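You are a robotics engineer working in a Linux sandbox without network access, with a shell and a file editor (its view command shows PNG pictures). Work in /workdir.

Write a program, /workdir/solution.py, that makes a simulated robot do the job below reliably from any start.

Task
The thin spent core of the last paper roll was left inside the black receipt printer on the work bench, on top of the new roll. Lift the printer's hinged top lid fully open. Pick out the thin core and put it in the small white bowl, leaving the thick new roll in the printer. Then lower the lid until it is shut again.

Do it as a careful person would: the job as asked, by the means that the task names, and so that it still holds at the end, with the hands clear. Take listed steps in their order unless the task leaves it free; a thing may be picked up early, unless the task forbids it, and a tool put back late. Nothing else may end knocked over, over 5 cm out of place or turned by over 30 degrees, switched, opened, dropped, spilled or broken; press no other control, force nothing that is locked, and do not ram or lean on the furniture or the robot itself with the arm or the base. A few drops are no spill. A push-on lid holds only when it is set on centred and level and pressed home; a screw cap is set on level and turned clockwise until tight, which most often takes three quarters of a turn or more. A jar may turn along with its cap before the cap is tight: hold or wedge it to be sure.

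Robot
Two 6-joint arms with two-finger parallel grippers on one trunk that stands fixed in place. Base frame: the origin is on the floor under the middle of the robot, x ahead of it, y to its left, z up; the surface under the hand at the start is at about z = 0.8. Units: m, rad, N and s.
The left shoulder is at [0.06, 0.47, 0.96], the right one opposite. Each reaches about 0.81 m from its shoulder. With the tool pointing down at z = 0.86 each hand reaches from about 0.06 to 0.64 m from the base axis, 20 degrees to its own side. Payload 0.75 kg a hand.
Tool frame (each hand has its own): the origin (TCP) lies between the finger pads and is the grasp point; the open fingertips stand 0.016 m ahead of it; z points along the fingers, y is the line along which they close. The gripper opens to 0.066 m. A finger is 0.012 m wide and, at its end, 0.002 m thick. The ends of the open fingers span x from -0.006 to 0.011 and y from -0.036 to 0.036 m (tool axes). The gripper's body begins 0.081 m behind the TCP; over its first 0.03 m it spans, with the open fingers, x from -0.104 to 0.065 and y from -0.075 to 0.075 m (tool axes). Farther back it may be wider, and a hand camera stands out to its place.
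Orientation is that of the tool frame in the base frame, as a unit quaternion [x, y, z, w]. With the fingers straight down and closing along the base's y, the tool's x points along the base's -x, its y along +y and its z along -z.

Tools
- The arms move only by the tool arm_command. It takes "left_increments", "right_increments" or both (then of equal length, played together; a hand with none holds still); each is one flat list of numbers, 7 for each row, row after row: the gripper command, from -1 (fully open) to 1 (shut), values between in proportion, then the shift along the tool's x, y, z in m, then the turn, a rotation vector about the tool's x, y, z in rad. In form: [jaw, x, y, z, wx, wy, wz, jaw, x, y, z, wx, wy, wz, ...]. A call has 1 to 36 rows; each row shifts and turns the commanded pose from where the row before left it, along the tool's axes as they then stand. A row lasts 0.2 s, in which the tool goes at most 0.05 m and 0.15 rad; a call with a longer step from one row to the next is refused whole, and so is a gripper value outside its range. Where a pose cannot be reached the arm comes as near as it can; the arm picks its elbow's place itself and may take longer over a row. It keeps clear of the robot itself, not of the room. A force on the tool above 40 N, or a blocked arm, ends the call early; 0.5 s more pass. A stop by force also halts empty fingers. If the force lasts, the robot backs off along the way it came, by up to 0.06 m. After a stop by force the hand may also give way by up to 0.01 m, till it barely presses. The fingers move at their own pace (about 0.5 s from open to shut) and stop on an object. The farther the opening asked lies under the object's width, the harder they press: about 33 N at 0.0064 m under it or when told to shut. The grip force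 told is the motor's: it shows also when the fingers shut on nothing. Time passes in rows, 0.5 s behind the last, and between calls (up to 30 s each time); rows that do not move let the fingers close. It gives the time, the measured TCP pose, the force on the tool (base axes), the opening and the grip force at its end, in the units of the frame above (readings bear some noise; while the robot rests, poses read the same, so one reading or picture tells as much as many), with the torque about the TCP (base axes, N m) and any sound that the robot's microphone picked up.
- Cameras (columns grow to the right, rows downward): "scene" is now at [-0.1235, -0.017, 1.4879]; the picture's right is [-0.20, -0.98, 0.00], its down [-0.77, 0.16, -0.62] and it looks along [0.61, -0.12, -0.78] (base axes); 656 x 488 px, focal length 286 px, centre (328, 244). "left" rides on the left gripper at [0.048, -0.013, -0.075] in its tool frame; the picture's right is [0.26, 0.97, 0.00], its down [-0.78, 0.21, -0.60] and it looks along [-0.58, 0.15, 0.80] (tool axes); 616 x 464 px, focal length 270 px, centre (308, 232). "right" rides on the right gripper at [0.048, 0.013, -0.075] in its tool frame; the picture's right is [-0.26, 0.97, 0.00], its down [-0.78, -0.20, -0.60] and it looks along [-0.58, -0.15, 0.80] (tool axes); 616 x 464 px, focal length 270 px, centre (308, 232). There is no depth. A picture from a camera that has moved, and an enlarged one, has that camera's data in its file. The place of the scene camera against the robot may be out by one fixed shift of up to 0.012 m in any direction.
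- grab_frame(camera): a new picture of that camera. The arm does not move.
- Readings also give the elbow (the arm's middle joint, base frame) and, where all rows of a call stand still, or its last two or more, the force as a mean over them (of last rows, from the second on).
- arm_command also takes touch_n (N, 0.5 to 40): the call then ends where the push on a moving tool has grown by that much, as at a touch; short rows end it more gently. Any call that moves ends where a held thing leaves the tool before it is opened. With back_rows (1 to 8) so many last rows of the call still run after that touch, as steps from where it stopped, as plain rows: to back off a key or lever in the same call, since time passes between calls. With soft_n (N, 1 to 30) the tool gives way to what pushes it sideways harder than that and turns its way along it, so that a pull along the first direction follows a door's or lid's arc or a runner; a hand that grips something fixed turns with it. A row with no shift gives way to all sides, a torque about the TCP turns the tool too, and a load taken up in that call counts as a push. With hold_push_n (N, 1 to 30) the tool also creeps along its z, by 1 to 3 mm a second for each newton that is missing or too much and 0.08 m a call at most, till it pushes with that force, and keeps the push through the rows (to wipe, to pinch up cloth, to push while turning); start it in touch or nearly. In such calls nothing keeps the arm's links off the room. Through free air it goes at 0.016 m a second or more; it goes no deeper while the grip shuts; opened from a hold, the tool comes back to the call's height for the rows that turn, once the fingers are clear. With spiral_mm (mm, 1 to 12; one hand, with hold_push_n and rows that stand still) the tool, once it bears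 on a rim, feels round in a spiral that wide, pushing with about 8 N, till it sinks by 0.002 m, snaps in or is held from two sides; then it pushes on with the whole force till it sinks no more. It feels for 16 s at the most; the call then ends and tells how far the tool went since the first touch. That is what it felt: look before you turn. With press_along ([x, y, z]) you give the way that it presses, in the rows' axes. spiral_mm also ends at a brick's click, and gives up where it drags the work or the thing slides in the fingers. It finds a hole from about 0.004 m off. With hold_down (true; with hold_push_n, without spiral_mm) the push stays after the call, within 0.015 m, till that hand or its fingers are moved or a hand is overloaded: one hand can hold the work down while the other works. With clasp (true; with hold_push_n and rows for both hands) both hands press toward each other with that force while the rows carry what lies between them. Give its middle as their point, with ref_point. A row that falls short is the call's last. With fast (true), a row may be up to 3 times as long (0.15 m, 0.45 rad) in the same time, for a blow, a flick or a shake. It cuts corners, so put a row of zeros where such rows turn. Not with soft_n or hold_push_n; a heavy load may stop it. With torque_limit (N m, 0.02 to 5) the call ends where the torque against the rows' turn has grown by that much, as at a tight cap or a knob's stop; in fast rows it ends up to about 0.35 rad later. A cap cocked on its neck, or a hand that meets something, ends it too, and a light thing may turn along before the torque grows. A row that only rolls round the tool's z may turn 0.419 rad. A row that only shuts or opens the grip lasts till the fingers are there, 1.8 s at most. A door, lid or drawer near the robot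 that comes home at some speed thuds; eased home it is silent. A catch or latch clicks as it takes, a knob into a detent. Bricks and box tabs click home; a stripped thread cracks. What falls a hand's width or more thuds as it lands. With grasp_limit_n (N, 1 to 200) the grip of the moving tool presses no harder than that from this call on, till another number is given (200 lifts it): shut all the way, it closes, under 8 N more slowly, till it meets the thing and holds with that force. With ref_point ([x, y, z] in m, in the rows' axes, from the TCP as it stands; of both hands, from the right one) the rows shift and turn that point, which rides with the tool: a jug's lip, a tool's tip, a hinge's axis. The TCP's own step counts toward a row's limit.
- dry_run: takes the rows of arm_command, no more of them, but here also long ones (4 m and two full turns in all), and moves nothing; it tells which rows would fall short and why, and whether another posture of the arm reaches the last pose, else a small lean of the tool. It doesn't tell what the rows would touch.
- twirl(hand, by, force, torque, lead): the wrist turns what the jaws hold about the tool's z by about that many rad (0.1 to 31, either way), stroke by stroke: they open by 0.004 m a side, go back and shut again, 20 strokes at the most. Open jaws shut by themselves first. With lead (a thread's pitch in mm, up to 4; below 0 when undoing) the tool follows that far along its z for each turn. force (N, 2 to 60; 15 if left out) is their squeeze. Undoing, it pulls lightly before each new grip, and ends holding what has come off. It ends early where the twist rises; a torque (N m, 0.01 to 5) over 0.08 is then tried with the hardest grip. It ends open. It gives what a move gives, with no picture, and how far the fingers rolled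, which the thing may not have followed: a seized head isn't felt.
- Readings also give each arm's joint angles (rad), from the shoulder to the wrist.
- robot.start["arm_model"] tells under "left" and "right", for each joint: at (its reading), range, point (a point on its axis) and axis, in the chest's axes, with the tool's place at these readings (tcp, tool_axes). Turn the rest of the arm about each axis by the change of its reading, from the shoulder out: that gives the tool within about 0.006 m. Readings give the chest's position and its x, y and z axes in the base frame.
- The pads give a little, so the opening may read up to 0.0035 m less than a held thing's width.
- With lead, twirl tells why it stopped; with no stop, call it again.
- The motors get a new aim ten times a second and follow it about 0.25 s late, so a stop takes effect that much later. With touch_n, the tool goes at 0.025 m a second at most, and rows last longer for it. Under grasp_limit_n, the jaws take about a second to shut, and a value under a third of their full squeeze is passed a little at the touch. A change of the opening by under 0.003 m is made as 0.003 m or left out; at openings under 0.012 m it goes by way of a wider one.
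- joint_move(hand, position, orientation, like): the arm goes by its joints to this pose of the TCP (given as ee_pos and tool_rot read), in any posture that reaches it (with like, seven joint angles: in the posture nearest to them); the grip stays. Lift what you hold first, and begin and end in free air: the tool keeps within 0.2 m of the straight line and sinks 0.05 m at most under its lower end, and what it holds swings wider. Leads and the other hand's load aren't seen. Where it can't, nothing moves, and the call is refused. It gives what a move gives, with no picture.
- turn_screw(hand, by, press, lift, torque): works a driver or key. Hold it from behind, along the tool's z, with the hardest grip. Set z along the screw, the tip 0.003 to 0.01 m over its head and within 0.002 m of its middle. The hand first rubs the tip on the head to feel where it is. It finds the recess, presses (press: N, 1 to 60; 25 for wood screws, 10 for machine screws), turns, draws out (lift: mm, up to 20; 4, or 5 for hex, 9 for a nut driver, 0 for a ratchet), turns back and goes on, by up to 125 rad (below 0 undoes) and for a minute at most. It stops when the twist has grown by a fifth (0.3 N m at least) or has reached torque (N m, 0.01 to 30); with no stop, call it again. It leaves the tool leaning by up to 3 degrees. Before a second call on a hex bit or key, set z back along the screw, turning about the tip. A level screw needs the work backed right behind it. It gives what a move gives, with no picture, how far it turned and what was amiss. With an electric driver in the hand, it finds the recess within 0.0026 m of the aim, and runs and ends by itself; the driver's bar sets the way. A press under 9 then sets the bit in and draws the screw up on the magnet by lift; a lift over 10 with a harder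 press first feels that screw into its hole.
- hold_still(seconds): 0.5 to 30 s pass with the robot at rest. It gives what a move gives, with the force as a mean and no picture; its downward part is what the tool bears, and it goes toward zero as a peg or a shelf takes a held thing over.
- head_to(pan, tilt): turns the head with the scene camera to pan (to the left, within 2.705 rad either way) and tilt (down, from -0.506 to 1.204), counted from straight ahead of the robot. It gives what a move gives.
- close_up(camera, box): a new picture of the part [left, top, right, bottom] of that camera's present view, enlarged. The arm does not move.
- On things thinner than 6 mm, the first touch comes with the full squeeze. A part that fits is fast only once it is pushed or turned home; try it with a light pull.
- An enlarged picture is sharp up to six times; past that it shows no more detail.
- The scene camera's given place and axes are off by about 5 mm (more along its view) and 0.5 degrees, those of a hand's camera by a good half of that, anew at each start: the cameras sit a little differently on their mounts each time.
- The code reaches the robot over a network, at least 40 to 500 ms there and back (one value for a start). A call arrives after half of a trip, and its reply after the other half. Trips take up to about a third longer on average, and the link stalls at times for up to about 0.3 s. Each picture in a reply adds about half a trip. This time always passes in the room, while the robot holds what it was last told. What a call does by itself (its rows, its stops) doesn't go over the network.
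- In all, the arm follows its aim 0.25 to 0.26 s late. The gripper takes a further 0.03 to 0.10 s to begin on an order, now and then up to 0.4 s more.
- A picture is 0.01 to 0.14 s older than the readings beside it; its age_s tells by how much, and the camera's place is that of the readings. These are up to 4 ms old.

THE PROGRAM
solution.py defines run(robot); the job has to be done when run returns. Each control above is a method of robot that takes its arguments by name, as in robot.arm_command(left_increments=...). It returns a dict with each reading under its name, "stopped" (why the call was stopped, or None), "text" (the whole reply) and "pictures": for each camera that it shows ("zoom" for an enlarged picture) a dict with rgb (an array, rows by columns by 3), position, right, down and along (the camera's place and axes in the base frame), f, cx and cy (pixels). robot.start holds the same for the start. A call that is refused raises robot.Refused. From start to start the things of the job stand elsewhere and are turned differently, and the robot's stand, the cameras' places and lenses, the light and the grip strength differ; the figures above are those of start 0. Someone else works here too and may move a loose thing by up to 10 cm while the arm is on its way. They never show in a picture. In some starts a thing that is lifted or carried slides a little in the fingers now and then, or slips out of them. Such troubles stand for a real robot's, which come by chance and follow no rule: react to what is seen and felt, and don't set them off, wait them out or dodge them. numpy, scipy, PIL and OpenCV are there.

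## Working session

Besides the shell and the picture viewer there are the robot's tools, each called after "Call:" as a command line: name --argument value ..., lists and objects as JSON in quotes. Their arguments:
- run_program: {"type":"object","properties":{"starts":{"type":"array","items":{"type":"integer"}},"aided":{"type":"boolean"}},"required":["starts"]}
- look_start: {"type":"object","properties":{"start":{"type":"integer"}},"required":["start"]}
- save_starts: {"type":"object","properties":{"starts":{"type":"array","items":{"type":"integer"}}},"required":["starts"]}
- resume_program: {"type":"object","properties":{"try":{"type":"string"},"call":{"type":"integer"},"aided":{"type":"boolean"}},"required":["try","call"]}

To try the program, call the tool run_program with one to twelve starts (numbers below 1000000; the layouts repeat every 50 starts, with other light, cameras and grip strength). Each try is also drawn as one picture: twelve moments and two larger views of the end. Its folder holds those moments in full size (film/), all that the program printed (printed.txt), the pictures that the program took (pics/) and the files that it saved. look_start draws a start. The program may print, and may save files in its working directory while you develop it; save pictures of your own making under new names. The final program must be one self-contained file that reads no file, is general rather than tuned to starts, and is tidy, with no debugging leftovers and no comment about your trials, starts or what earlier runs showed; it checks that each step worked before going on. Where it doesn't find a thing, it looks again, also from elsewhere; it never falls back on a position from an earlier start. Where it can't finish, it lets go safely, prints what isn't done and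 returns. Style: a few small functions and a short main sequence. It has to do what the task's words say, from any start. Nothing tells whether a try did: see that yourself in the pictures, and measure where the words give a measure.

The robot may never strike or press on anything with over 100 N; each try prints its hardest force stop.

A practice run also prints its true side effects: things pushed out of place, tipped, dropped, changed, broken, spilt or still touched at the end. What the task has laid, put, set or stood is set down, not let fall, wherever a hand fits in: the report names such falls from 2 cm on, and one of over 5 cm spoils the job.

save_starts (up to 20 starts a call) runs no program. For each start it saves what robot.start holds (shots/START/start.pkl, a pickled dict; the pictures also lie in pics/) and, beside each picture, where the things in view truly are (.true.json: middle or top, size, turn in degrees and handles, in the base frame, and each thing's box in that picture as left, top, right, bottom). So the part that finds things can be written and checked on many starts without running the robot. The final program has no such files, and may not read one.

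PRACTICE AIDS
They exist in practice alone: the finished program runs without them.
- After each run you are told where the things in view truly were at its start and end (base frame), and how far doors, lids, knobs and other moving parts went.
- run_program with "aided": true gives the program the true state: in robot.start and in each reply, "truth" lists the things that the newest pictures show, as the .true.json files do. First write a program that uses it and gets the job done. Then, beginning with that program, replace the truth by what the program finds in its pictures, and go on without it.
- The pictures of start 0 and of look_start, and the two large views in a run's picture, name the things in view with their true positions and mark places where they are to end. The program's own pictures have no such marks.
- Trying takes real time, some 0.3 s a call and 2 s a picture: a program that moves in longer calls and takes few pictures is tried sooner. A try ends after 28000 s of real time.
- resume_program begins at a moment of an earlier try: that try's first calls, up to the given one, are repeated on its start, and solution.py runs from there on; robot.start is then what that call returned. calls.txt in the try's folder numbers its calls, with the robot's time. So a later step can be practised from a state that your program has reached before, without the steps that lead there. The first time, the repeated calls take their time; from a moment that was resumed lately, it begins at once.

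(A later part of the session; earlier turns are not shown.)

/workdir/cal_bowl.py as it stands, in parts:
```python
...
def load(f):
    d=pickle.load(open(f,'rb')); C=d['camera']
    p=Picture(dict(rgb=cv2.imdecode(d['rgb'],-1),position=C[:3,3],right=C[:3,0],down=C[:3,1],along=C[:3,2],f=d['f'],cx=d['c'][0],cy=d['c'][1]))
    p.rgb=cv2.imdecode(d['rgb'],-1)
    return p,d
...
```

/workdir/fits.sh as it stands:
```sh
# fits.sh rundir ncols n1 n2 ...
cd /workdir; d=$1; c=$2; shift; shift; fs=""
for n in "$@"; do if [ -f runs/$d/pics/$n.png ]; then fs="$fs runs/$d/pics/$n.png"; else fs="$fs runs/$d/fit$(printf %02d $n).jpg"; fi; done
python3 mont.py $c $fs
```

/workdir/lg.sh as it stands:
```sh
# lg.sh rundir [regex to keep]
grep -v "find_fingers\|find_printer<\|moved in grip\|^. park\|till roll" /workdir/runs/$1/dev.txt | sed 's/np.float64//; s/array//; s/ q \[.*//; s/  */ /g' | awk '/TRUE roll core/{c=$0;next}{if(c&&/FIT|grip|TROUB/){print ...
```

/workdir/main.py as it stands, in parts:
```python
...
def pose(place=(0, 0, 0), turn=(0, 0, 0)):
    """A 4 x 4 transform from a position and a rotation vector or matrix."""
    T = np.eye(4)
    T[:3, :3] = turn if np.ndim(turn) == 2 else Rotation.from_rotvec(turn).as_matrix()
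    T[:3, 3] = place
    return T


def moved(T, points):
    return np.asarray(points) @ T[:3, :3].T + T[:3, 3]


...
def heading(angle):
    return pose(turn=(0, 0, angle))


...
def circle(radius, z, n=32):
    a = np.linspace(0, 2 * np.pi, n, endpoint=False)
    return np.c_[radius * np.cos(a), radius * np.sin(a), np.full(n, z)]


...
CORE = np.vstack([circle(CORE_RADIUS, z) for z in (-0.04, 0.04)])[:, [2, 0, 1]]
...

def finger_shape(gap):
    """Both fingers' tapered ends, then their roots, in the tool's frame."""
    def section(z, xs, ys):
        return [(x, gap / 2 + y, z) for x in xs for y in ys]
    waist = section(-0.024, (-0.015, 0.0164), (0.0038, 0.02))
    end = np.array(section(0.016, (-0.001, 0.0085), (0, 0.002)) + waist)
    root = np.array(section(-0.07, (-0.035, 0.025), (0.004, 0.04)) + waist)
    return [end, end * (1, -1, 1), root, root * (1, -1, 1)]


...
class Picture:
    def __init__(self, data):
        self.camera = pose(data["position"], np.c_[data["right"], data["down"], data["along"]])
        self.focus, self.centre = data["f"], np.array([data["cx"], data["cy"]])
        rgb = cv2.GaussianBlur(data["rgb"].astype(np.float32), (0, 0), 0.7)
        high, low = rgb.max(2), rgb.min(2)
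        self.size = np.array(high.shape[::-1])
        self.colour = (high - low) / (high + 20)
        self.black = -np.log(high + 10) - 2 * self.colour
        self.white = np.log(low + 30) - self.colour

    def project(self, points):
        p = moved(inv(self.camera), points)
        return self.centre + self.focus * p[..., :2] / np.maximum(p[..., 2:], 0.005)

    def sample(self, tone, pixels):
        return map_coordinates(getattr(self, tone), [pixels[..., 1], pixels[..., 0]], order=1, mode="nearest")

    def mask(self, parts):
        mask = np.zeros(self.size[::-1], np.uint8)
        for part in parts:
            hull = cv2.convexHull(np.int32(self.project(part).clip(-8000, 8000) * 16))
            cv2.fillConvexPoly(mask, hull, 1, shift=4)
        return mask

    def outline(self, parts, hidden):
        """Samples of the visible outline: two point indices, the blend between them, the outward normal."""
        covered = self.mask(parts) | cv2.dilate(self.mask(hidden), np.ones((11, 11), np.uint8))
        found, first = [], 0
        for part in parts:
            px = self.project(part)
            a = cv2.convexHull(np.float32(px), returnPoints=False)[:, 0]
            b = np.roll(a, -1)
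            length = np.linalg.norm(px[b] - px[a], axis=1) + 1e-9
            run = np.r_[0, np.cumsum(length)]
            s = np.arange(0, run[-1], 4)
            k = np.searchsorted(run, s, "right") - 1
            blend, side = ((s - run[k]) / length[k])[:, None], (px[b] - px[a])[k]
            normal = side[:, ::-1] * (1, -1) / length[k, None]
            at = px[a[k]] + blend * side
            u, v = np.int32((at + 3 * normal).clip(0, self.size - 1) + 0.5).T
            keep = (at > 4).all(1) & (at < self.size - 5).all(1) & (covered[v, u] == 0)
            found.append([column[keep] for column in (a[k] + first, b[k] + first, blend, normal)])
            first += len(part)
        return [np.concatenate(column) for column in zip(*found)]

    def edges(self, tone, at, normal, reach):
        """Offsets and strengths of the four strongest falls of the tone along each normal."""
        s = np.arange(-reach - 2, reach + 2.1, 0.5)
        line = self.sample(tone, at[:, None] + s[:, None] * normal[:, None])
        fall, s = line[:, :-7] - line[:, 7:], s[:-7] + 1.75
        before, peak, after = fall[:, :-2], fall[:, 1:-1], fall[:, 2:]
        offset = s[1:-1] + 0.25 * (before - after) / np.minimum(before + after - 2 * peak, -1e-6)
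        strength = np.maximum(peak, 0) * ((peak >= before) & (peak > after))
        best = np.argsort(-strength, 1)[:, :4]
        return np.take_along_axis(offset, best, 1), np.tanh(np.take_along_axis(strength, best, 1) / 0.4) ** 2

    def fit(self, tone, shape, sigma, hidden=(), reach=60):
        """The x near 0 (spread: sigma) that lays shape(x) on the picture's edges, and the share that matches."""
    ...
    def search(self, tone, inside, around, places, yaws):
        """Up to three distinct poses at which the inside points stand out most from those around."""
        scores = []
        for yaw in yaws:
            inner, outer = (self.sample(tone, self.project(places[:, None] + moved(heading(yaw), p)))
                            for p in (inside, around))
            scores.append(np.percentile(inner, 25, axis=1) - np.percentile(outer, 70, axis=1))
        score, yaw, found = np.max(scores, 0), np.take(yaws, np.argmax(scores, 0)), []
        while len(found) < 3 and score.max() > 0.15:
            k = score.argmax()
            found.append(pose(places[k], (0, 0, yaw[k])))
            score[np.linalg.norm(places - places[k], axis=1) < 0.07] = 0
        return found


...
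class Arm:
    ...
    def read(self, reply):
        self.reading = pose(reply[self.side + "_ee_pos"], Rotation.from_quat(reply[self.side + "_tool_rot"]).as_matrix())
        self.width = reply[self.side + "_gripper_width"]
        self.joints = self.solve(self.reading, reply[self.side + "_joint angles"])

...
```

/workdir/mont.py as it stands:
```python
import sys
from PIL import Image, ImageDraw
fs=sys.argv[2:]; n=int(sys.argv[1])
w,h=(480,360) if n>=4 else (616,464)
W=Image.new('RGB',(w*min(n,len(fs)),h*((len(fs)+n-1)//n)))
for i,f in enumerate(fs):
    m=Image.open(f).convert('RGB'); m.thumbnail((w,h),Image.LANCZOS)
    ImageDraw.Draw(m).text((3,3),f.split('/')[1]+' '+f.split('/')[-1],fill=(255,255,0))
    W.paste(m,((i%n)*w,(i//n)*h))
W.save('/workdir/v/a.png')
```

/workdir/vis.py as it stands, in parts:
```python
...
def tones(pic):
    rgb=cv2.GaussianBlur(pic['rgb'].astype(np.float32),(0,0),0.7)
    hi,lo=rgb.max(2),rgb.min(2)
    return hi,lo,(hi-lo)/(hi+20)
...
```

View /workdir/start0/pics/000_scene.png

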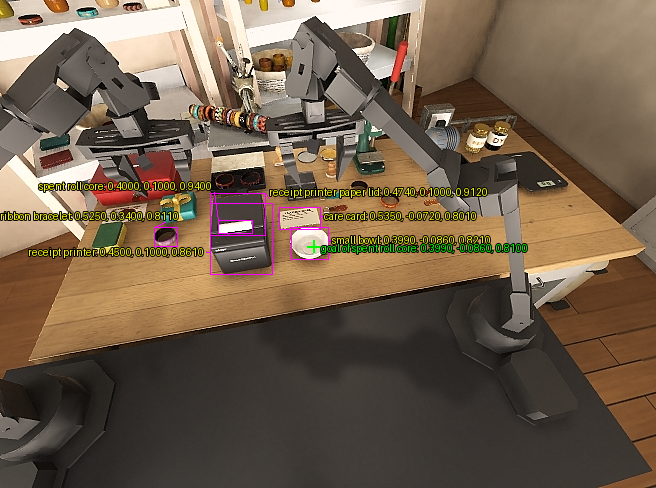

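```bash
cd /workdir && bash lg.sh 011_start0 | head -120; cat cal_bowl.py | head -30; cat t_bar.py; cat t_held2.py; cat truth.py; ls runs/011_start0 runs/011_start0/pics | head -100
```

```text
 TRUE paper lid -0.0
 TRUE small bowl ([0.399, -0.086, 0.821], -53.0, 0)
 TRUE pt printer ([0.45, 0.1, 0.861], -90.0, 0)
 find_printer (([0.4557, 0.1182, 0.8 ]), (-0.0)) -0.0
 TRUE roll core ([0.4, 0.1, 0.94], -90.0, 0)
 FIT 6 find_white<find_core white share 0.79 x [-5.3 -5.4 3.1 -7.3]
 find_core (([0.4054, 0.1178, 0.9401]), (89.6)) 
 FIT 7 find_white<find_bowl white share 0.83 x [-2.9 -6.9 0.1 -0. ]
 find_bowl (([ 0.4031, -0.0689, 0.8001]), (-0.0)) 
r take_core t20 to [0.405 0.031 1.011] err [ 2.3 -2.8 -2.4] rot [-0.8 0.1 -1.1] w 0.05 F [3. 2. 6.]
 FIT 8 sight<take_core white share 0.84 x [ 3.2 11.5 7.1 -4.1 -34.4 -8. ]
r take_core t23 to [0.405 0.084 0.985] err [-0.2 -1.1 -1.3] rot [-0.2 0. 0. ] w 0.05 F [-15. -19. -3.]
 FIT 9 sight<take_core white share 0.86 x [ 3.4 -0.6 -0.8 2. -1.5 -1.6]
r take_core t25 to [0.405 0.106 0.964] err [-1.4 0.3 -2. ] rot [-0.4 0.1 0.2] w 0.05 F [-14. -19. -1.]
 FIT 10 sight<take_core white share 0.80 x [ 2.5 -0.6 0.8 0.9 4.8 -0.2]
r take_core t27 to [0.405 0.109 0.948] err [1.8 0.1 2.2] rot [-0.1 -0.3 -0.2] w 0.042 F [4. 4. 7.]
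 grip [(0.0659, 0.0), (0.0216, 9.9)]
r take_core t32 to [0.405 0.109 0.993] err [ -1. 1.3 -15.8] rot [-0.8 0.8 0.1] w 0.0216 F [-3. -4. -8.]
r take_core t34 to [0.405 0.109 0.993] err [-12.9 8.2 1.2] rot [-0.1 0.3 1.4] w 0.0216 F [ 2. 1. -7.]
r take_core t36 to [0.405 0.109 0.993] err [-2.4 3.5 3.7] rot [ 0.3 -0.3 0.4] w 0.0216 F [19. 25. 3.]
 TRUE roll core ([0.399, 0.102, 0.989], -89.0, 1)
 FIT 11 find_held<take_core white share 0.54 x [ -1.2 0.2 -44.7 52.3]
r make_way t44 to [ 0.377 -0.297 0.855] err [-3.3 -0.6 -3.5] rot [ 0.4 0.4 -0.2] w 0.0214 F [ 4. -1. 6.]
 find_printer (([0.4556, 0.1181, 0.8 ]), (-0.0)) -0.0
l pinch_tab t52 to [0.283 0.118 0.997] err [2. 1.7 2.6] rot [-0.3 -0.5 0. ] w 0.0659 F [-1. 13. -0.]
 TRUE roll core ([0.373, -0.296, 0.843], -92.0, 4)
 FIT 15 sight<pinch_tab black share 0.54 x [ -0.4 8. 4. 26. -18.6 6.6]
l pinch_tab t54 to [0.358 0.118 0.967] err [-6.6 -8.2 -0.4] rot [-0.9 0.2 -0.7] w 0.0659 F [-6. 12. 1.]
l pinch_tab t56 to [0.358 0.118 0.967] err [-1. 3.6 -5.3] rot [1.2 0.2 0.1] w 0.0659 F [ 5. -13. -4.]
l pinch_tab t57 to [0.358 0.118 0.967] err [ 0.1 1. -2.1] rot [0.2 0.2 0.1] w 0.0659 F [-1. -2. -8.]
 FIT 16 sight<pinch_tab black share 0.52 x [ 1.2 0.3 -0.7 1.5 2.3 6.1]
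l pinch_tab t60 to [0.393 0.118 0.949] err [-0.4 0.9 0.7] rot [0.2 0.1 0.1] w 0.0659 F [-6. 12. 2.]
l pinch_tab t61 to [0.393 0.118 0.934] err [ 1.7 -1.2 6.4] rot [ 0.1 -0.6 -1. ] w 0.0659 F [-1. -2. 11.]
 grip [(0.0498, 19.2), (0.0214, 9.5)]
 TRUE paper lid 20.7
l swing_lid t67 to [0.414 0.118 0.992] err [-0.4 -0.9 -0.9] rot [-0.4 0.1 0.2] w 0.0498 F [ -2. -0. -10.]
 TRUE paper lid 21.1
 TRUE paper lid 46.2
l swing_lid t70 to [0.459 0.118 1.039] err [-1. -1.8 1.1] rot [-0.1 -0.4 -0.3] w 0.0498 F [-11. 12. -2.]
 TRUE paper lid 46.3
 TRUE paper lid 71.1
l swing_lid t74 to [0.519 0.118 1.062] err [-0.8 -2.2 2. ] rot [ 0.4 -0.6 -0.8] w 0.05 F [-14. 12. -1.]
 TRUE paper lid 95.0
l swing_lid t78 to [0.584 0.118 1.058] err [-1.1 -2.7 3.5] rot [ 0.7 -0.5 -0.9] w 0.0498 F [-21. 17. -3.]
 TRUE roll core ([0.372, -0.295, 0.842], -92.0, 4)
 grip [(0.0655, 0.1), (0.0214, 9.0)]
 find_printer (([0.4577, 0.1187, 0.8 ]), (-0.5)) 95.4
 TRUE roll core ([0.372, -0.295, 0.841], -92.0, 4)
 FIT 21 find_white<find_bowl white share 0.79 x [-1.2 -7.1 0.7 -0. ]
 find_bowl (([ 0.4048, -0.0691, 0.8007]), (-0.0)) 
r core_to_bowl t97 to [ 0.405 -0.111 0.935] err [-1.2 -1.2 -1.2] rot [ 0.6 0.1 -0.2] w 0.0214 F [-11. -10. -0.]
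 TRUE roll core ([0.399, -0.116, 0.926], -90.0, 6)
 FIT 22 find_held<core_to_bowl white share 0.50 x [ 0.5 0.4 1.3 -0.2]
 FIT 23 sight<core_to_bowl white share 0.86 x [ 0.6 1.6 1.3 -46.9 -41. 44.3]
r lay_core t100 to [ 0.406 -0.077 0.868] err [ 2.5 -0.3 3.7] rot [ 0.1 -0.3 0.2] w 0.0214 F [-5. -7. 3.]
r lay_core t102 to [ 0.406 -0.077 0.868] err [-0.8 1.3 0.2] rot [-0.1 -0.2 0.3] w 0.0214 F [3. 1. 5.]
 TRUE small bowl ([0.4, -0.083, 0.824], -52.0, 8)
r lay_core t105 to [ 0.406 -0.077 0.838] err [-0.6 1.5 3.8] rot [ 0.5 -0.2 -0.1] w 0.0216 F [ 0. -2. 10.]
 TRUE small bowl ([0.4, -0.083, 0.824], -52.0, 7)
 TRUE roll core ([0.402, -0.081, 0.831], -91.0, 6)
 grip [(0.0655, 0.2), (0.0315, 0.1)]
 TRUE small bowl ([0.399, -0.085, 0.821], -53.0, 0)
r lay_core t108 to [ 0.406 -0.077 0.898] err [ 0.3 -0.1 6.1] rot [ 0.4 -0.6 0.1] w 0.0315 F [-2. -0. -8.]
 TRUE roll core ([0.402, -0.085, 0.828], -91.0, 1)
 grip [(0.0655, 0.0), (0.0655, 0.0)]
 FIT 25 find_white<find_bowl white share 0.78 x [-8.8 1.6 0.6 -0. ]
 find_bowl (([ 0.4052, -0.0684, 0.8006]), (-0.0)) 
 FIT 26 find_white<find_core white share 0.40 x [ 5.5 3.4 1.5 -11.2]
 FIT 27 find_white<find_core white share 0.13 x [ 0. -1. 0.1 107.4]
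 FIT 28 find_white<find_core white share 0.32 x [ 5.1 1.7 1.8 23.4]
 FIT 29 find_white<find_core white share 0.41 x [-5.1 6.6 -0.9 -8.6]
 FIT 30 find_white<find_core white share 0.32 x [ 4.7 6.3 2.2 17.6]
 FIT 31 find_white<find_core white share 0.13 x [ -1.2 -3.3 -0.1 123.7]
 FIT 32 find_white<find_core white share 0.41 x [ 8.3 -7.1 1.6 -10.7]
 FIT 33 find_white<find_core white share 0.14 x [ 0.9 -1.4 0.1 -36.4]
 FIT 34 find_white<find_core white share 0.38 x [ 1.9 8.8 2.3 10.3]
 FIT 35 find_white<find_core white share 0.40 x [ 7.2 4.5 1.9 -10.1]
 FIT 36 find_white<find_core white share 0.34 x [ 1.8 0.4 0.6 14. ]
 FIT 37 find_white<find_core white share 0.15 x [ 1.2 -0.7 0.1 83.6]
 find_core None 
 find_printer (([0.4554, 0.1183, 0.8 ]), (-0.5)) 95.6
l pinch_tab t135 to [0.424 0.119 1.039] err [-0.5 -0.2 -0.8] rot [ 0.1 -0. 0.1] w 0.0655 F [-5. 10. -1.]
 FIT 41 sight<pinch_tab black share 0.58 x [ 2.2 1.8 5.8 1.1 10.3 -0.9]
l pinch_tab t137 to [0.519 0.118 1.069] err [-6.3 -9.5 3.1] rot [-0.7 -0.9 -1.1] w 0.0655 F [-12. 14. -4.]
l pinch_tab t138 to [0.519 0.118 1.069] err [ 0.4 -0.8 1.2] rot [-0.1 -0.1 0. ] w 0.0655 F [-7. 8. -0.]
 FIT 42 sight<pinch_tab black share 0.61 x [ 1.3 1. -1.1 3. 0.3 2.6]
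l pinch_tab t142 to [0.584 0.117 1.071] err [-1.4 -0.1 -2.5] rot [0.5 0.3 0. ] w 0.0655 F [-15. 15. -4.]
l pinch_tab t143 to [0.584 0.117 1.071] err [ 0.3 0.3 -1.4] rot [-0.2 0.4 -0. ] w 0.0655 F [-15. 14. -4.]
l pinch_tab t144 to [0.584 0.117 1.059] err [ 0.1 -1.7 0.2] rot [-0.2 -0. -0.3] w 0.0655 F [ 3. -3. 6.]
 grip [(0.0496, 19.7), (0.0655, 0.0)]
 TRUE pt printer ([0.451, 0.1, 0.861], -91.0, 0)
 TRUE paper lid 71.2
l swing_lid t150 to [0.522 0.118 1.062] err [ 3. 1.1 -1.5] rot [-0.4 -0. 0.4] w 0.0498 F [ 14. -13. 4.]
 TRUE paper lid 71.1
 TRUE paper lid 44.5
l swing_lid t153 to [0.461 0.118 1.04 ] err [ 3. 1.1 -4.5] rot [-0.9 0.4 1.3] w 0.0496 F [ 12. -12. -0.]
 TRUE paper lid 44.4
 TRUE paper lid 20.5
 TRUE pt printer ([0.449, 0.102, 0.861], -90.0, 0)
l swing_lid t157 to [0.415 0.119 0.994] err [ 6.6 3.1 -3.1] rot [ 0.3 -0.1 0.9] w 0.0498 F [ 9. -3. 0.]
 TRUE paper lid 20.4
 TRUE paper lid 0.8
 TRUE pt printer ([0.445, 0.101, 0.861], -90.0, 0)
l swing_lid t161 to [0.392 0.119 0.933] err [ 7.7 2.7 12. ] rot [ 0.3 -1.3 0.3] w 0.0498 F [ 2. 4. 13.]
 grip [(0.0657, 0.0), (0.0655, 0.0)]
 TEXT heard: click
 TRUE paper lid -0.0
 find_printer (([0.4482, 0.1185, 0.8 ]), (0.0)) -0.0
import pickle,cv2,numpy as np,sys
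from main import *
np.set_printoptions(precision=1,suppress=True)
def load(f):
    d=pickle.load(open(f,'rb')); C=d['camera']
    p=Picture(dict(rgb=cv2.imdecode(d['rgb'],-1),position=C[:3,3],right=C[:3,0],down=C[:3,1],along=C[:3,2],f=d['f'],cx=d['c'][0],cy=d['c'][1]))
    p.rgb=cv2.imdecode(d['rgb'],-1)
    return p,d
if __name__=='__main__':
  ims=[]
  for f in sys.argv[1:]:
    p,d=load(f); c=d['parts'][0].mean(0); c[2]=0.8
    def shape(x): return [np.vstack([circle(r,z) for r,z in ((0.054+x[2],0.04),(0.0545+x[2],0.037),(0.051+x[3],0.022),(0.042+x[4],0.01),(0.027,0))])+c+(x[0],x[1],0)]
    x,q=p.fit('white',shape,[.005,.005,.002,.003,.003],reach=20); print(x*1000,q)
    im=p.rgb[:,:,::-1].copy()
    cv2.polylines(im,[cv2.convexHull(np.int32(p.project(shape(x)[0])*16))],True,(0,255,0),1,cv2.LINE_AA,4); ims.append(im[:460,:600])
  cv2.imwrite('v/a.png',np.hstack([cv2.resize(i,(600,460)) for i in ims]))
import numpy as np,glob,pickle,cv2,re,sys
from main import *
from cal_bowl import load
np.set_printoptions(precision=1,suppress=True)
inside=np.array([(x,0,0) for x in np.linspace(-.024,.024,9)])
around=np.array([(x,y,0) for x in np.linspace(-.024,.024,5) for y in (-.016,.016)])
for run in sorted(glob.glob('runs/'+sys.argv[1])):
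  for l in open(run+'/dev.txt'):
    m=re.search(r'FIT (\d+) find_white<find_bowl white share (\S+)',l)
    if m and float(m[2])>.45:
      p,d=load(f'{run}/fit{int(m[1]):02d}.pkl'); c=d['parts'][0].mean(0); c[2]=.8
      places=c+grid((-.016,.017),(-.016,.017),.027,.004); sc=[]
      for yaw in np.radians(range(0,180,10)):
        a,b=(p.sample('white',p.project(places[:,None]+moved(heading(yaw),q))) for q in (inside,around))
        sc.append(np.percentile(a,25,axis=1)-np.percentile(b,70,axis=1))
      print(run[5:],m[1],round(np.max(sc),3))
import numpy as np,glob,pickle,cv2,re,sys
import main
from main import *
from cal_bowl import load
ims=[]
for run in sorted(glob.glob('runs/'+sys.argv[1])):
  for l in open(run+'/dev.txt'):
    m=re.search(r'FIT (\d+) find_held',l)
    if m:
      p,d=load(f'{run}/fit{int(m[1]):02d}.pkl'); im=p.rgb[:,:,::-1].copy()
      P=d['parts'][0]; a,b=P[:32].mean(0),P[32:].mean(0)
      if a[2]>b[2]: ring=P[32:]; a=b
      else: ring=P[:32]
      for Q,c in ((P,(0,255,0)),(a+(ring-a)*6/11,(0,0,255))): cv2.polylines(im,[cv2.convexHull(np.int32(p.project(Q)*16))],True,c,1,cv2.LINE_AA,4)
      ims.append(cv2.resize(im[40:280,190:410],None,fx=2,fy=2))
while len(ims)%4: ims.append(0*ims[0])
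cv2.imwrite('v/a.png',np.vstack([np.hstack(ims[i:i+4]) for i in range(0,len(ims),4)]))
import json,glob,sys,pickle
for s in range(int(sys.argv[1]),int(sys.argv[2])):
    T={}
    for c in ['scene','left','right']:
        try:
            for t in json.load(open(f'shots/{s}/pics/000_{c}.true.json'))['things']: T[t['name']]=t
        except Exception as e: pass
    st=pickle.load(open(f'shots/{s}/start.pkl','rb'))
    print(s, st['left_ee_pos'], st['right_ee_pos'], st['head pan, tilt'])
    for n in T:
        if 'printer' in n and 'cord' not in n or 'core' in n or 'bowl' in n or 'roll' in n:
            print('   ',{k:v for k,v in T[n].items() if k not in('box','moves','shut_open','tilt','foot_top_z')})
runs/011_start0:
calls.txt
dev.txt
film
film.png
fit01.jpg
fit01.pkl
fit02.jpg
fit02.pkl
fit03.jpg
fit03.pkl
fit04.jpg
fit04.pkl
fit05.jpg
fit05.pkl
fit06.jpg
fit06.pkl
fit07.jpg
fit07.pkl
fit08.jpg
fit08.pkl
fit09.jpg
fit09.pkl
fit10.jpg
fit10.pkl
fit11.jpg
fit11.pkl
fit12.jpg
fit12.pkl
fit13.jpg
fit13.pkl
fit14.jpg
fit14.pkl
fit15.jpg
fit15.pkl
fit16.jpg
fit16.pkl
fit17.jpg
fit17.pkl
fit18.jpg
fit18.pkl
fit19.jpg
fit19.pkl
fit20.jpg
fit20.pkl
fit21.jpg
fit21.pkl
fit22.jpg
fit22.pkl
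fit23.jpg
fit23.pkl
fit24.jpg
fit24.pkl
fit25.jpg
fit25.pkl
fit26.jpg
fit26.pkl
fit27.jpg
fit27.pkl
fit28.jpg
fit28.pkl
fit29.jpg
fit29.pkl
fit30.jpg
fit30.pkl
fit31.jpg
fit31.pkl
fit32.jpg
fit32.pkl
fit33.jpg
fit33.pkl
fit34.jpg
fit34.pkl
fit35.jpg
fit35.pkl
fit36.jpg
fit36.pkl
fit37.jpg
fit37.pkl
fit38.jpg
fit38.pkl
fit39.jpg
fit39.pkl
fit40.jpg
fit40.pkl
fit41.jpg
fit41.pkl
fit42.jpg
fit42.pkl
fit43.jpg
fit43.pkl
fit44.jpg
fit44.pkl
fit45.jpg
fit45.pkl
fit46.jpg
fit46.pkl
pics
printed.txt
solution.py
```

```bash
cd /workdir && cp main.py main_v2.py && python3 - <<'EOF'
import re
s=open('main.py').read()
def rep(a,b,n=1):
    global s
    assert s.count(a)>=1,a
    s=s.replace(a,b)
rep('''        self.colour = (high - low) / (high + 20)
        self.black = -np.log(high + 10) - 2 * self.colour
        self.white = np.log(low + 30) - self.colour
''','''        colour = (high - low) / (high + 20)
        black, white = -np.log(high + 10) - 2 * colour, 1.5 * (np.log(low + 30) - colour)
        self.tones = {"black": [black], "white": [white], "grey": [black, white]}
''')
rep('''        return map_coordinates(getattr(self, tone), [pixels[..., 1], pixels[..., 0]], order=1, mode="nearest")
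''','''        at = [pixels[..., 1], pixels[..., 0]]
        return np.array([map_coordinates(layer, at, order=1, mode="nearest") for layer in self.tones[tone]])
''')
rep('''        fall, s = line[:, :-7] - line[:, 7:], s[:-7] + 1.75
''','''        fall, s = (line[..., :-7] - line[..., 7:]).max(0), s[:-7] + 1.75
''')
rep('''moved(heading(yaw), p)))
                            for p in (inside, around))''','''moved(heading(yaw), p)))[0]
                            for p in (inside, around))''')
open('main.py','w').write(s)
EOF
cat > t_held3.py <<'EOF'
import numpy as np,glob,pickle,cv2,re,sys
from main import *
from cal_bowl import load
np.set_printoptions(precision=1,suppress=True)
def frame(P):
    a,b=P[:32].mean(0),P[32:].mean(0); x=(b-a)/np.linalg.norm(b-a); c=(a+b)/2
    y=P[0]-a; y/=np.linalg.norm(y); return pose(c,np.c_[x,y,np.cross(x,y)])
ims=[]
for run in sorted(glob.glob('runs/'+sys.argv[1])):
  for l in open(run+'/dev.txt'):
    m=re.search(r'FIT (\d+) find_held',l)
    if m:
      p,d=load(f'{run}/fit{int(m[1]):02d}.pkl'); im=p.rgb[:,:,::-1].copy()
      H=frame(d['parts0'][0])
      def placed(x): return pose((x[0], 0, x[1])) @ H @ pose(turn=(0, x[2], x[3]))
      for tone,c in (('white',(0,0,255)),('grey',(0,255,0))):
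        x,q=p.fit(tone,lambda x:[moved(placed(x),CORE)],(0.006,0.006,0.15,0.06),d['hidden'],50)
        print(run[5:],m[1],tone,x*1000,round(q,2))
        cv2.polylines(im,[cv2.convexHull(np.int32(p.project(moved(placed(x),CORE))*16))],True,c,1,cv2.LINE_AA,4)
      ims.append(cv2.resize(im[40:280,190:410],None,fx=1.6,fy=1.6))
while len(ims)%5: ims.append(0*ims[0])
cv2.imwrite('v/a.png',np.vstack([np.hstack(ims[i:i+5]) for i in range(0,len(ims),5)]))
EOF
python3 t_held3.py '011*'
```

```text
011_start0 11 white [ -1.3   0.2 -44.7  52.6] 0.62
011_start0 11 grey [ -1.3   0.2 -45.6  52.4] 0.62
011_start0 22 white [ 0.5  0.4  1.8 -0.1] 0.52
011_start0 22 grey [  0.5  -2.7 116.9 -32.8] 0.35
011_start19 11 white [-0.2  1.2  0.1 50.3] 0.64
011_start19 11 grey [-0.2  1.2  0.6 50.2] 0.66
011_start19 38 white [  -1.2   -2.6 -131.    79.5] 0.57
011_start19 38 grey [  -1.2   -2.5 -124.5   79.1] 0.61
011_start19 40 white [-11.   -4.3  -1.1  -1.7] 0.27
011_start19 40 grey [-1.8  6.8 46.6 -3.3] 0.41
011_start2 12 white [ 0.7  1.8  1.5 43.8] 0.68
011_start2 12 grey [ 0.7  1.8  1.4 43.8] 0.69
011_start2 48 white [ -0.8   0.7 -15.4 -73.2] 0.91
011_start2 48 grey [ -0.8   0.8 -16.2 -72.5] 0.91
011_start2 50 white [ -0.5  -0.3  18.6 -18.6] 0.37
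011_start2 50 grey [ -3.    1.6  33.2 -29.4] 0.5
```

View /workdir/v/a.png

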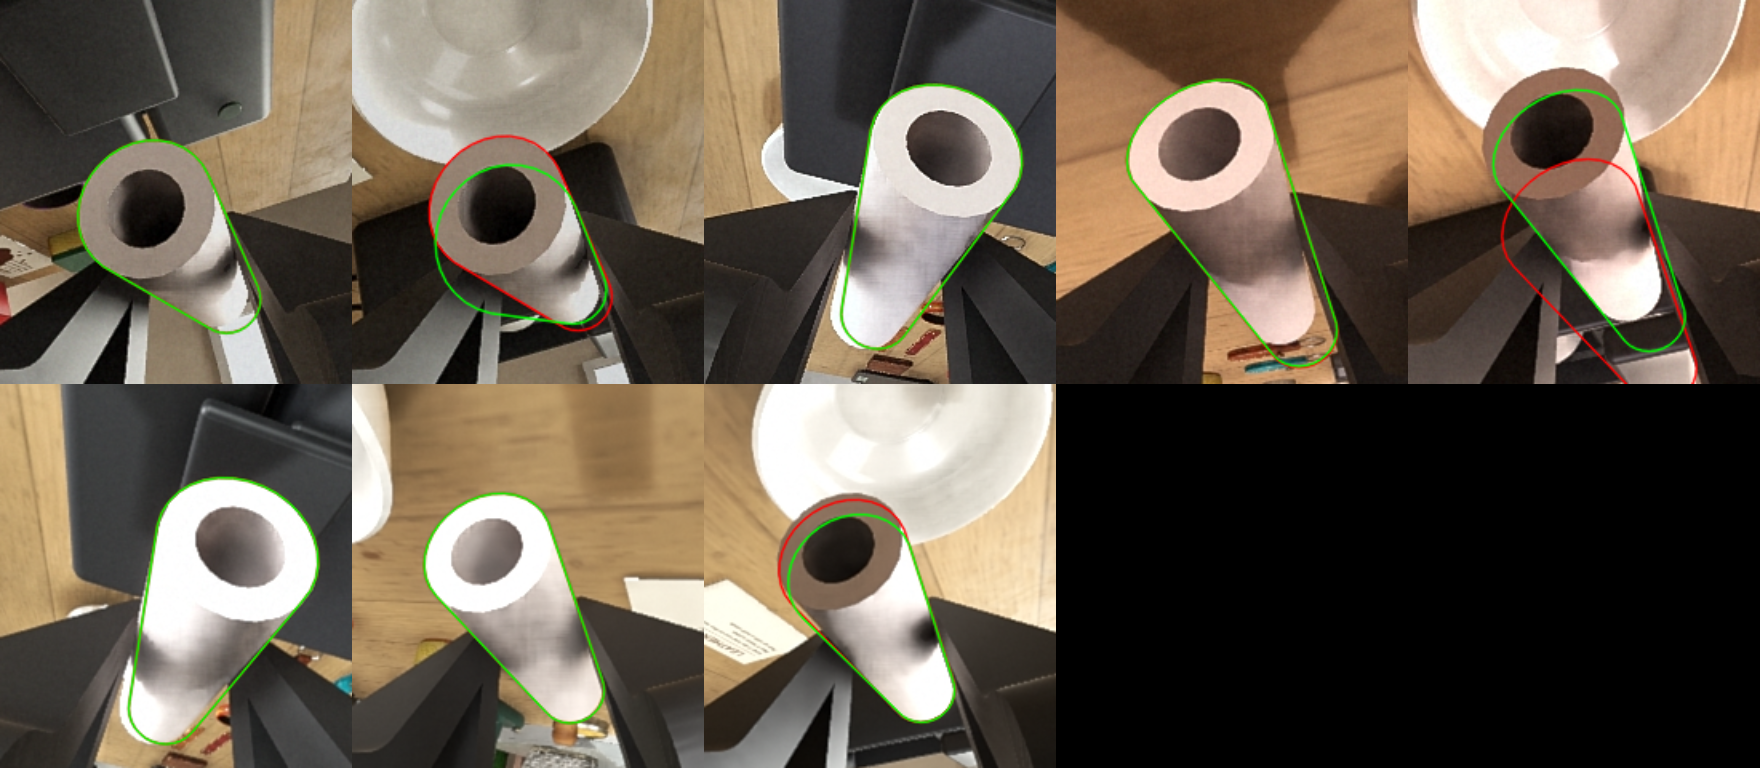

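```bash
cd /workdir && python3 - <<'EOF'
s=open('main.py').read()
def rep(a,b):
    global s
    assert s.count(a)==1,a
    s=s.replace(a,b)
rep('''        """Samples of the visible outline: two point indices, the blend between them, the outward normal."""
        covered = self.mask(parts) | cv2.dilate(self.mask(hidden), np.ones((11, 11), np.uint8))
        found, first = [], 0
        for part in parts:
''','''        """Samples of the visible outline: two point indices, the blend between them, the outward normal.
        A flat part is a mark on the surface of the others, which do not cover it."""
        masks = self.mask(parts), cv2.dilate(self.mask(hidden), np.ones((11, 11), np.uint8))
        found, first = [], 0
        for part in parts:
            covered = masks[1] if np.linalg.matrix_rank(part - part[0], 1e-6) < 3 else masks[0] | masks[1]
''')
rep('''def finger_shape(gap):''','''def core_shape(T):
    """The core, and the mouth of its bore at the -x end."""
    return [moved(T, CORE), moved(T, circle(0.006, -0.04)[:, [2, 0, 1]])]


def finger_shape(gap):''')
open('main.py','w').write(s)
s=open('t_held3.py').read()
rep("H=frame(d['parts0'][0])","H=frame(d['parts0'][0])\n      if H[2,0]<0: H=H@heading(np.pi)")
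rep("for tone,c in (('white',(0,0,255)),('grey',(0,255,0))):","for tone,c in (('grey',(0,255,0)),):")
rep("lambda x:[moved(placed(x),CORE)]","lambda x:core_shape(placed(x))")
rep("cv2.polylines(im,[cv2.convexHull(np.int32(p.project(moved(placed(x),CORE))*16))],True,c,1,cv2.LINE_AA,4)","for Q in core_shape(placed(x)): cv2.polylines(im,[cv2.convexHull(np.int32(p.project(Q)*16))],True,c,1,cv2.LINE_AA,4)")
rep("def placed(x): return pose((x[0], 0, x[1])) @ H","def placed(x): return pose(x[[0,4,1]]) @ H")
rep("(0.006,0.006,0.15,0.06)","(0.006,0.006,0.15,0.06,0.001)")
open('t_held3.py','w').write(s)
EOF
python3 t_held3.py '011*'
```

```text
011_start0 11 grey [ -0.5   0.2 -16.6  24.9  -0.7] 0.63
011_start0 22 grey [  1.5   0.9  37.5 -33.9  -1. ] 0.63
011_start19 11 grey [-0.2  0.6 -6.3 12.2 -1.4] 0.78
011_start19 38 grey [ 0.3  0.8 -9.3 13.6 -2.2] 0.8
011_start19 40 grey [-2.5  6.9 -6.6  7.3  0.2] 0.39
011_start2 12 grey [ 0.6  1.3 -9.4 11.7 -1.2] 0.74
011_start2 48 grey [ -0.7   0.7 -11.9 -82.2  -0.2] 0.75
011_start2 50 grey [ 0.1  0.3 -1.4 -8.5 -0.2] 0.66
```

View /workdir/v/a.png

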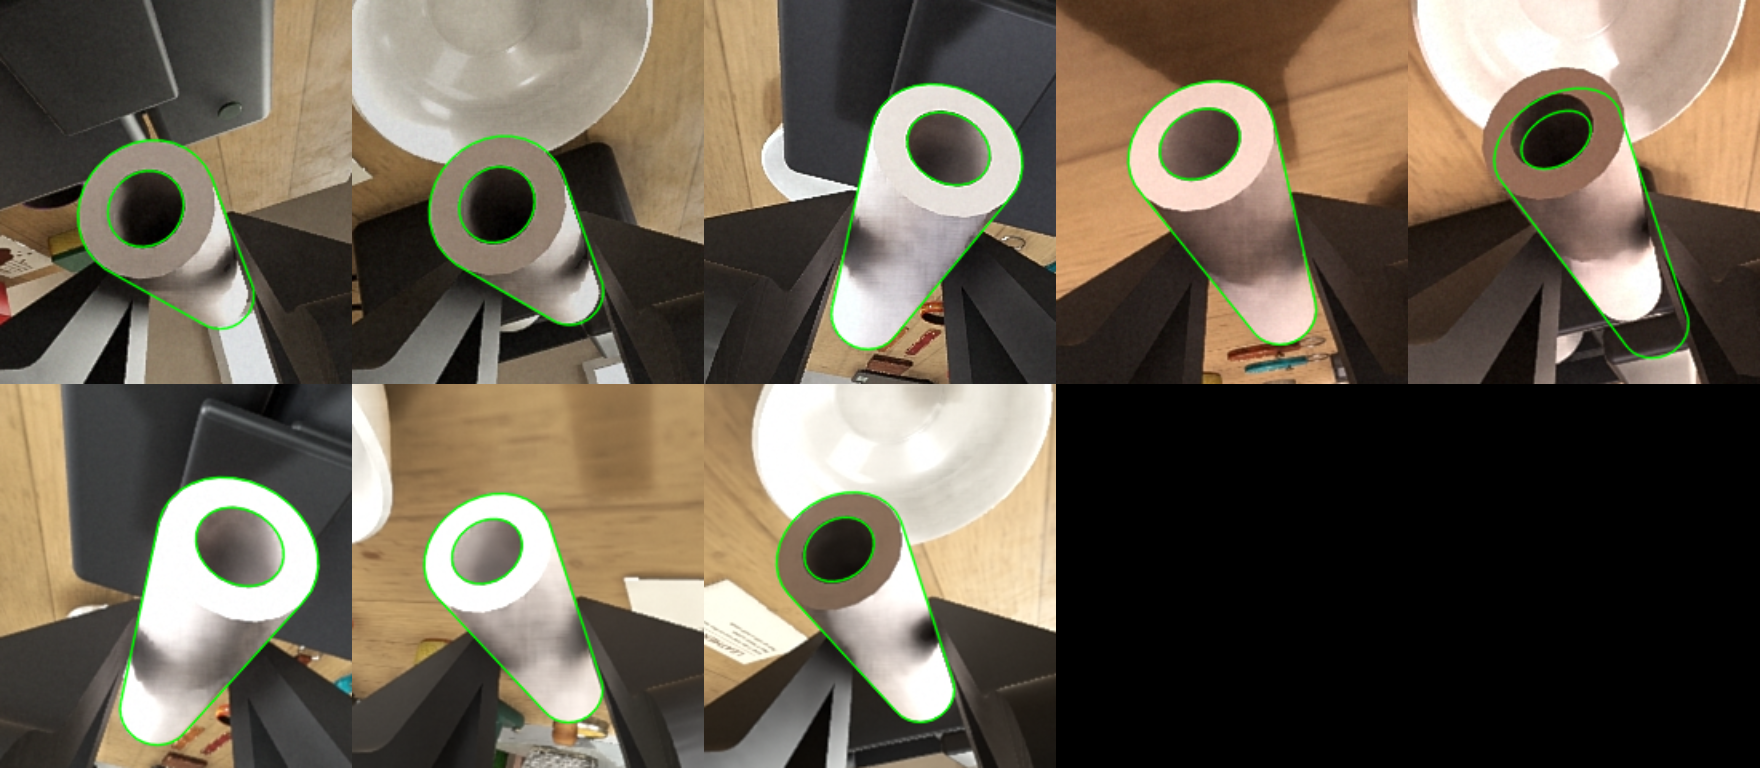

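```bash
cd /workdir && cat > t_held4.py <<'EOF'
import numpy as np,glob,pickle,cv2,re,sys,time
src=open('main.py').read()
for a,b in zip(sys.argv[1::2],sys.argv[2::2]):
    assert a in src; src=src.replace(a,b)
import types; M=types.ModuleType('main'); exec(src,M.__dict__); sys.modules['main']=M
from main import *
from cal_bowl import load
np.set_printoptions(precision=1,suppress=True)
def frame(P):
    a,b=P[:32].mean(0),P[32:].mean(0); x=(b-a)/np.linalg.norm(b-a); c=(a+b)/2
    y=P[0]-a; y/=np.linalg.norm(y); return pose(c,np.c_[x,y,np.cross(x,y)])
S=np.array((0.006,0.006,0.15,0.06,0.0015))
def fit(p,d,H):
    def placed(x): return pose(x[[0,4,1]]) @ H @ pose(turn=(0, x[2], x[3]))
    x,q=p.fit('grey',lambda x:core_shape(placed(x)),S,d['hidden'],60); return placed(x),q
rng=np.random.default_rng(1); last=None; t0=time.time()
for run in sorted(glob.glob('runs/011*')):
  for l in open(run+'/dev.txt'):
    m=re.search(r'FIT (\d+) find_held',l)
    if m:
      p,d=load(f'{run}/fit{int(m[1]):02d}.pkl'); H=frame(d['parts0'][0])
      if H[2,0]<0: H=H@heading(np.pi)
      if m[1]=='40': H=last
      H,q0=fit(p,d,H); last=H; ok=[];bad=[]
      for k in range(20):
        x=rng.standard_normal(5)*S*(.7,.7,.7,.3,.5)
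        G,q=fit(p,d,pose(x[[0,4,1]]) @ H @ pose(turn=(0, x[2], x[3])))
        e=np.abs(moved(G,[(-.04,0,0),(.04,0,0)])-moved(H,[(-.04,0,0),(.04,0,0)])).max()
        (ok if e<.003 else bad).append(round(q,2))
      print(run[5:],m[1],round(q0,2),len(ok),'bad',np.array(bad)*100)
print(time.time()-t0)
EOF
python3 t_held4.py; python3 t_held4.py '(60, len(z))' '(200, len(z))';  python3 t_held4.py '((reach, 1.2, 3), (reach * 0.6, 0.7, 1.5)' '((reach, 1.2, 3), (reach, 1.0, 2), (reach * 0.6, 0.7, 1.5)'
```

```text
011_start0 11 0.66 20 bad []
011_start0 22 0.64 17 bad [21. 34. 23.]
011_start19 11 0.78 20 bad []
011_start19 38 0.81 20 bad []
011_start19 40 0.57 15 bad [36. 31. 30. 33. 31.]
011_start2 12 0.74 18 bad [23. 30.]
011_start2 48 0.75 20 bad []
011_start2 50 0.66 16 bad [16. 29. 22. 34.]
18.514058113098145
011_start0 11 0.66 20 bad []
011_start0 22 0.64 17 bad [20. 34. 22.]
011_start19 11 0.78 20 bad []
011_start19 38 0.81 20 bad []
011_start19 40 0.57 15 bad [36. 27. 30. 32. 33.]
011_start2 12 0.74 18 bad [24. 28.]
011_start2 48 0.75 20 bad []
011_start2 50 0.66 16 bad [22. 37. 29. 33.]
36.430394649505615
011_start0 11 0.66 20 bad []
011_start0 22 0.64 17 bad [21. 34. 23.]
011_start19 11 0.78 20 bad []
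011_start19 38 0.81 20 bad []
011_start19 40 0.58 15 bad [37. 30. 30. 31. 29.]
011_start2 12 0.74 19 bad [24.]
011_start2 48 0.75 20 bad []
011_start2 50 0.66 17 bad [39. 26. 33.]
18.4039785861969
```

```bash
cd /workdir && sed -i "s/d\['hidden'\],60)/d['hidden'],110)/" t_held4.py && python3 t_held4.py; python3 t_held4.py 'argsort(-strength, 1)[:, :4]' 'argsort(-strength, 1)[:, :6]'; bash fits.sh 011_start0 4 23 8 9 10; ls runs/011_start0/pics
```

```text
011_start0 11 0.65 20 bad []
011_start0 22 0.65 18 bad [34. 33.]
011_start19 11 0.78 20 bad []
011_start19 38 0.81 20 bad []
011_start19 40 0.57 15 bad [29. 31. 30. 26. 30.]
011_start2 12 0.74 19 bad [24.]
011_start2 48 0.75 20 bad []
011_start2 50 0.66 17 bad [16. 13. 22.]
14.8770010471344
011_start0 11 0.66 20 bad []
011_start0 22 0.65 19 bad [23.]
011_start19 11 0.78 20 bad []
011_start19 38 0.81 20 bad []
011_start19 40 0.58 15 bad [23. 26. 31. 30. 31.]
011_start2 12 0.74 19 bad [23.]
011_start2 48 0.75 20 bad []
011_start2 50 0.66 17 bad [16. 30. 22.]
15.29724645614624
000_left.json
000_left.png
000_right.json
000_right.png
000_scene.json
000_scene.png
003_left.json
003_left.png
007_right.json
007_right.png
008_scene.json
008_scene.png
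009_zoom.json
009_zoom.png
010_scene.json
010_scene.png
011_zoom.json
011_zoom.png
012_scene.json
012_scene.png
013_zoom.json
013_zoom.png
016_right.json
016_right.png
018_right.json
018_right.png
020_right.json
020_right.png
030_right.json
030_right.png
039_scene.json
039_scene.png
040_zoom.json
040_zoom.png
043_left.json
043_left.png
047_left.json
047_left.png
068_left.json
068_left.png
071_scene.json
071_scene.png
072_zoom.json
072_zoom.png
075_scene.json
075_scene.png
076_zoom.json
076_zoom.png
081_right.json
081_right.png
082_right.json
082_right.png
084_right.json
084_right.png
086_right.json
086_right.png
090_right.json
090_right.png
094_right.json
094_right.png
099_right.json
099_right.png
100_scene.json
100_scene.png
101_zoom.json
101_zoom.png
102_scene.json
102_scene.png
103_zoom.json
103_zoom.png
104_zoom.json
104_zoom.png
105_zoom.json
105_zoom.png
107_scene.json
107_scene.png
108_zoom.json
108_zoom.png
109_zoom.json
109_zoom.png
110_zoom.json
110_zoom.png
112_scene.json
112_scene.png
113_zoom.json
113_zoom.png
114_zoom.json
114_zoom.png
115_zoom.json
115_zoom.png
117_scene.json
117_scene.png
118_zoom.json
118_zoom.png
119_zoom.json
119_zoom.png
120_zoom.json
120_zoom.png
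121_scene.json
121_scene.png
122_zoom.json
122_zoom.png
124_left.json
124_left.png
128_left.json
128_left.png
148_left.json
148_left.png
149_scene.json
149_scene.png
150_zoom.json
150_zoom.png
```

```bash
cd /workdir && bash fits.sh 011_start0 3 23 086_right 090_right 094_right 103_zoom 101_zoom
```

```text
(no output)
```

View /workdir/v/a.png

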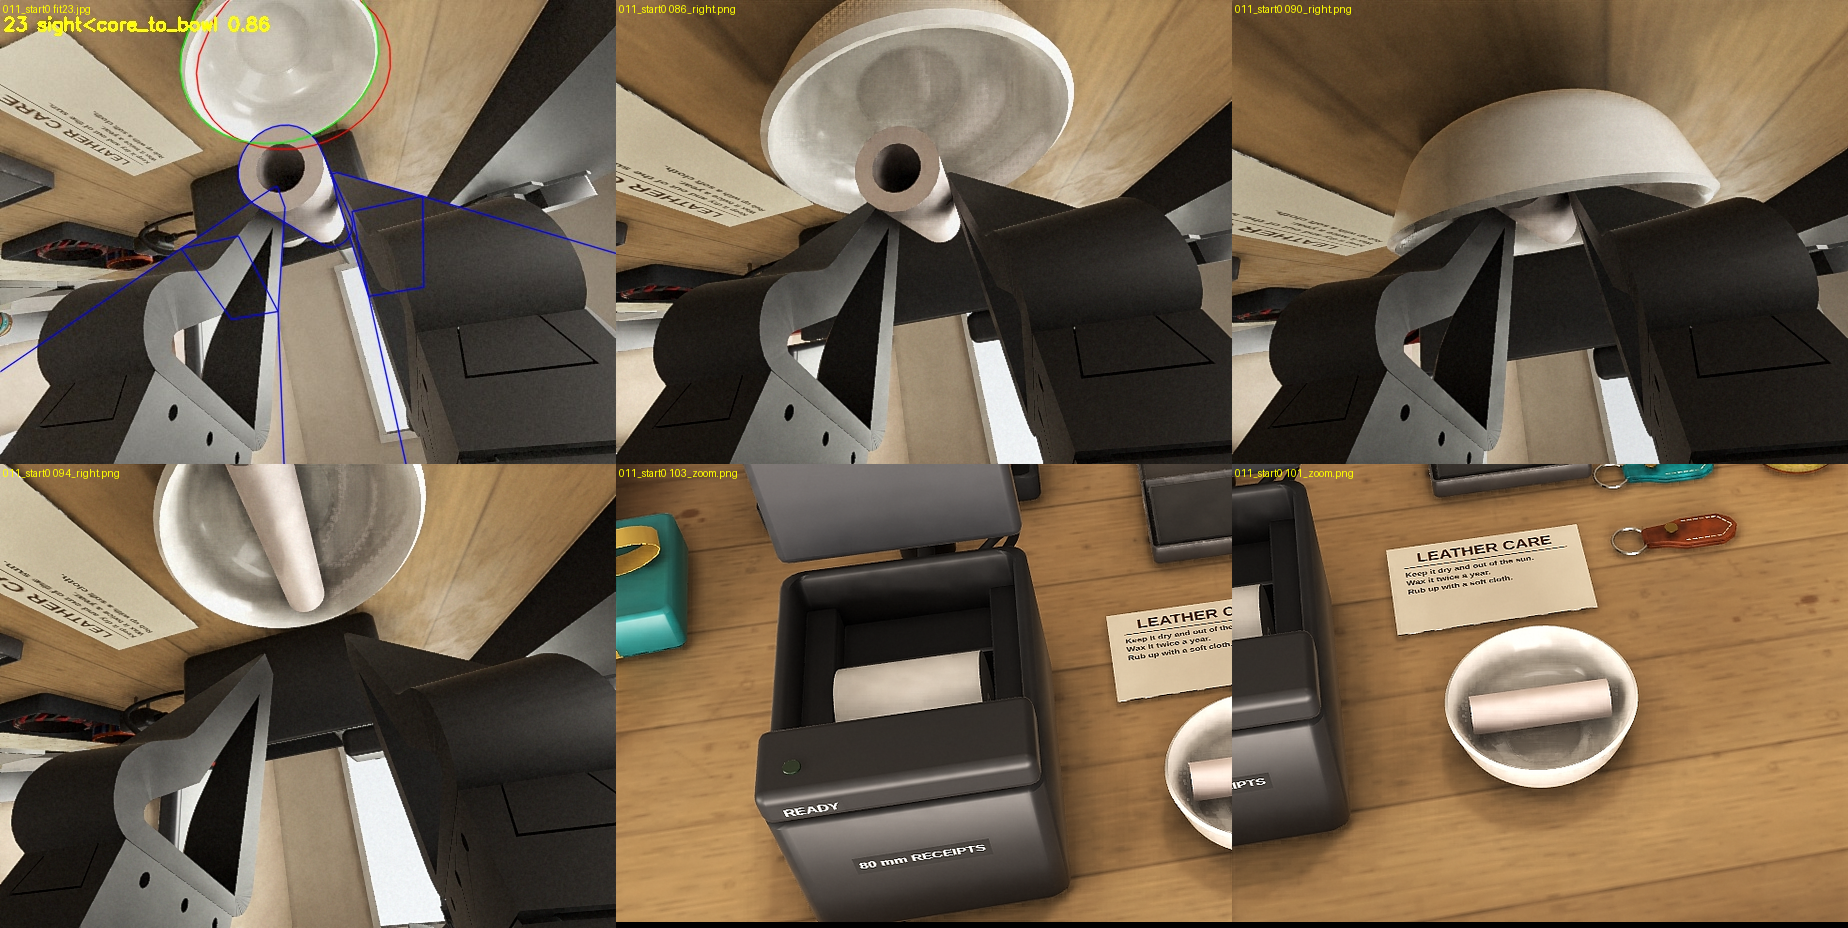

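```bash
cd /workdir && cat runs/011_start0/pics/086_right.json; echo; cat runs/011_start0/pics/090_right.json | head -50 | tr -d '\n '; echo; sed -n 84,92p runs/011_start0/calls.txt | cut -c1-300; ls runs/011_start0/film
```

```text
{"position": [0.3812, -0.1683, 0.8933], "right": [-0.9745, 0.2085, 0.0838], "down": [0.1477, 0.3139, 0.9378], "along": [0.1692, 0.9262, -0.3367], "f": 270.2, "cx": 308.0, "cy": 232.0, "age_s": 0.038}
{"position":[0.3807,-0.1685,0.8662],"right":[-0.9731,0.214,0.0852],"down":[0.1496,0.3056,0.9403],"along":[0.1751,0.9278,-0.3295],"f":270.2,"cx":308.0,"cy":232.0,"age_s":0.048}
84 116.5 s grab_frame
85 116.9 s close_up
86 117.2 s grab_frame
87 118.5 s close_up
88 118.8 s close_up
89 119.1 s close_up
90 120.9 s head_to
91 121.0 s grab_frame
92 122.0 s close_up
00_0s.png
01_11s.png
02_27s.png
03_44s.png
04_60s.png
05_81s.png
06_97s.png
07_116s.png
08_121s.png
09_130s.png
10_154s.png
11_170s.png
```

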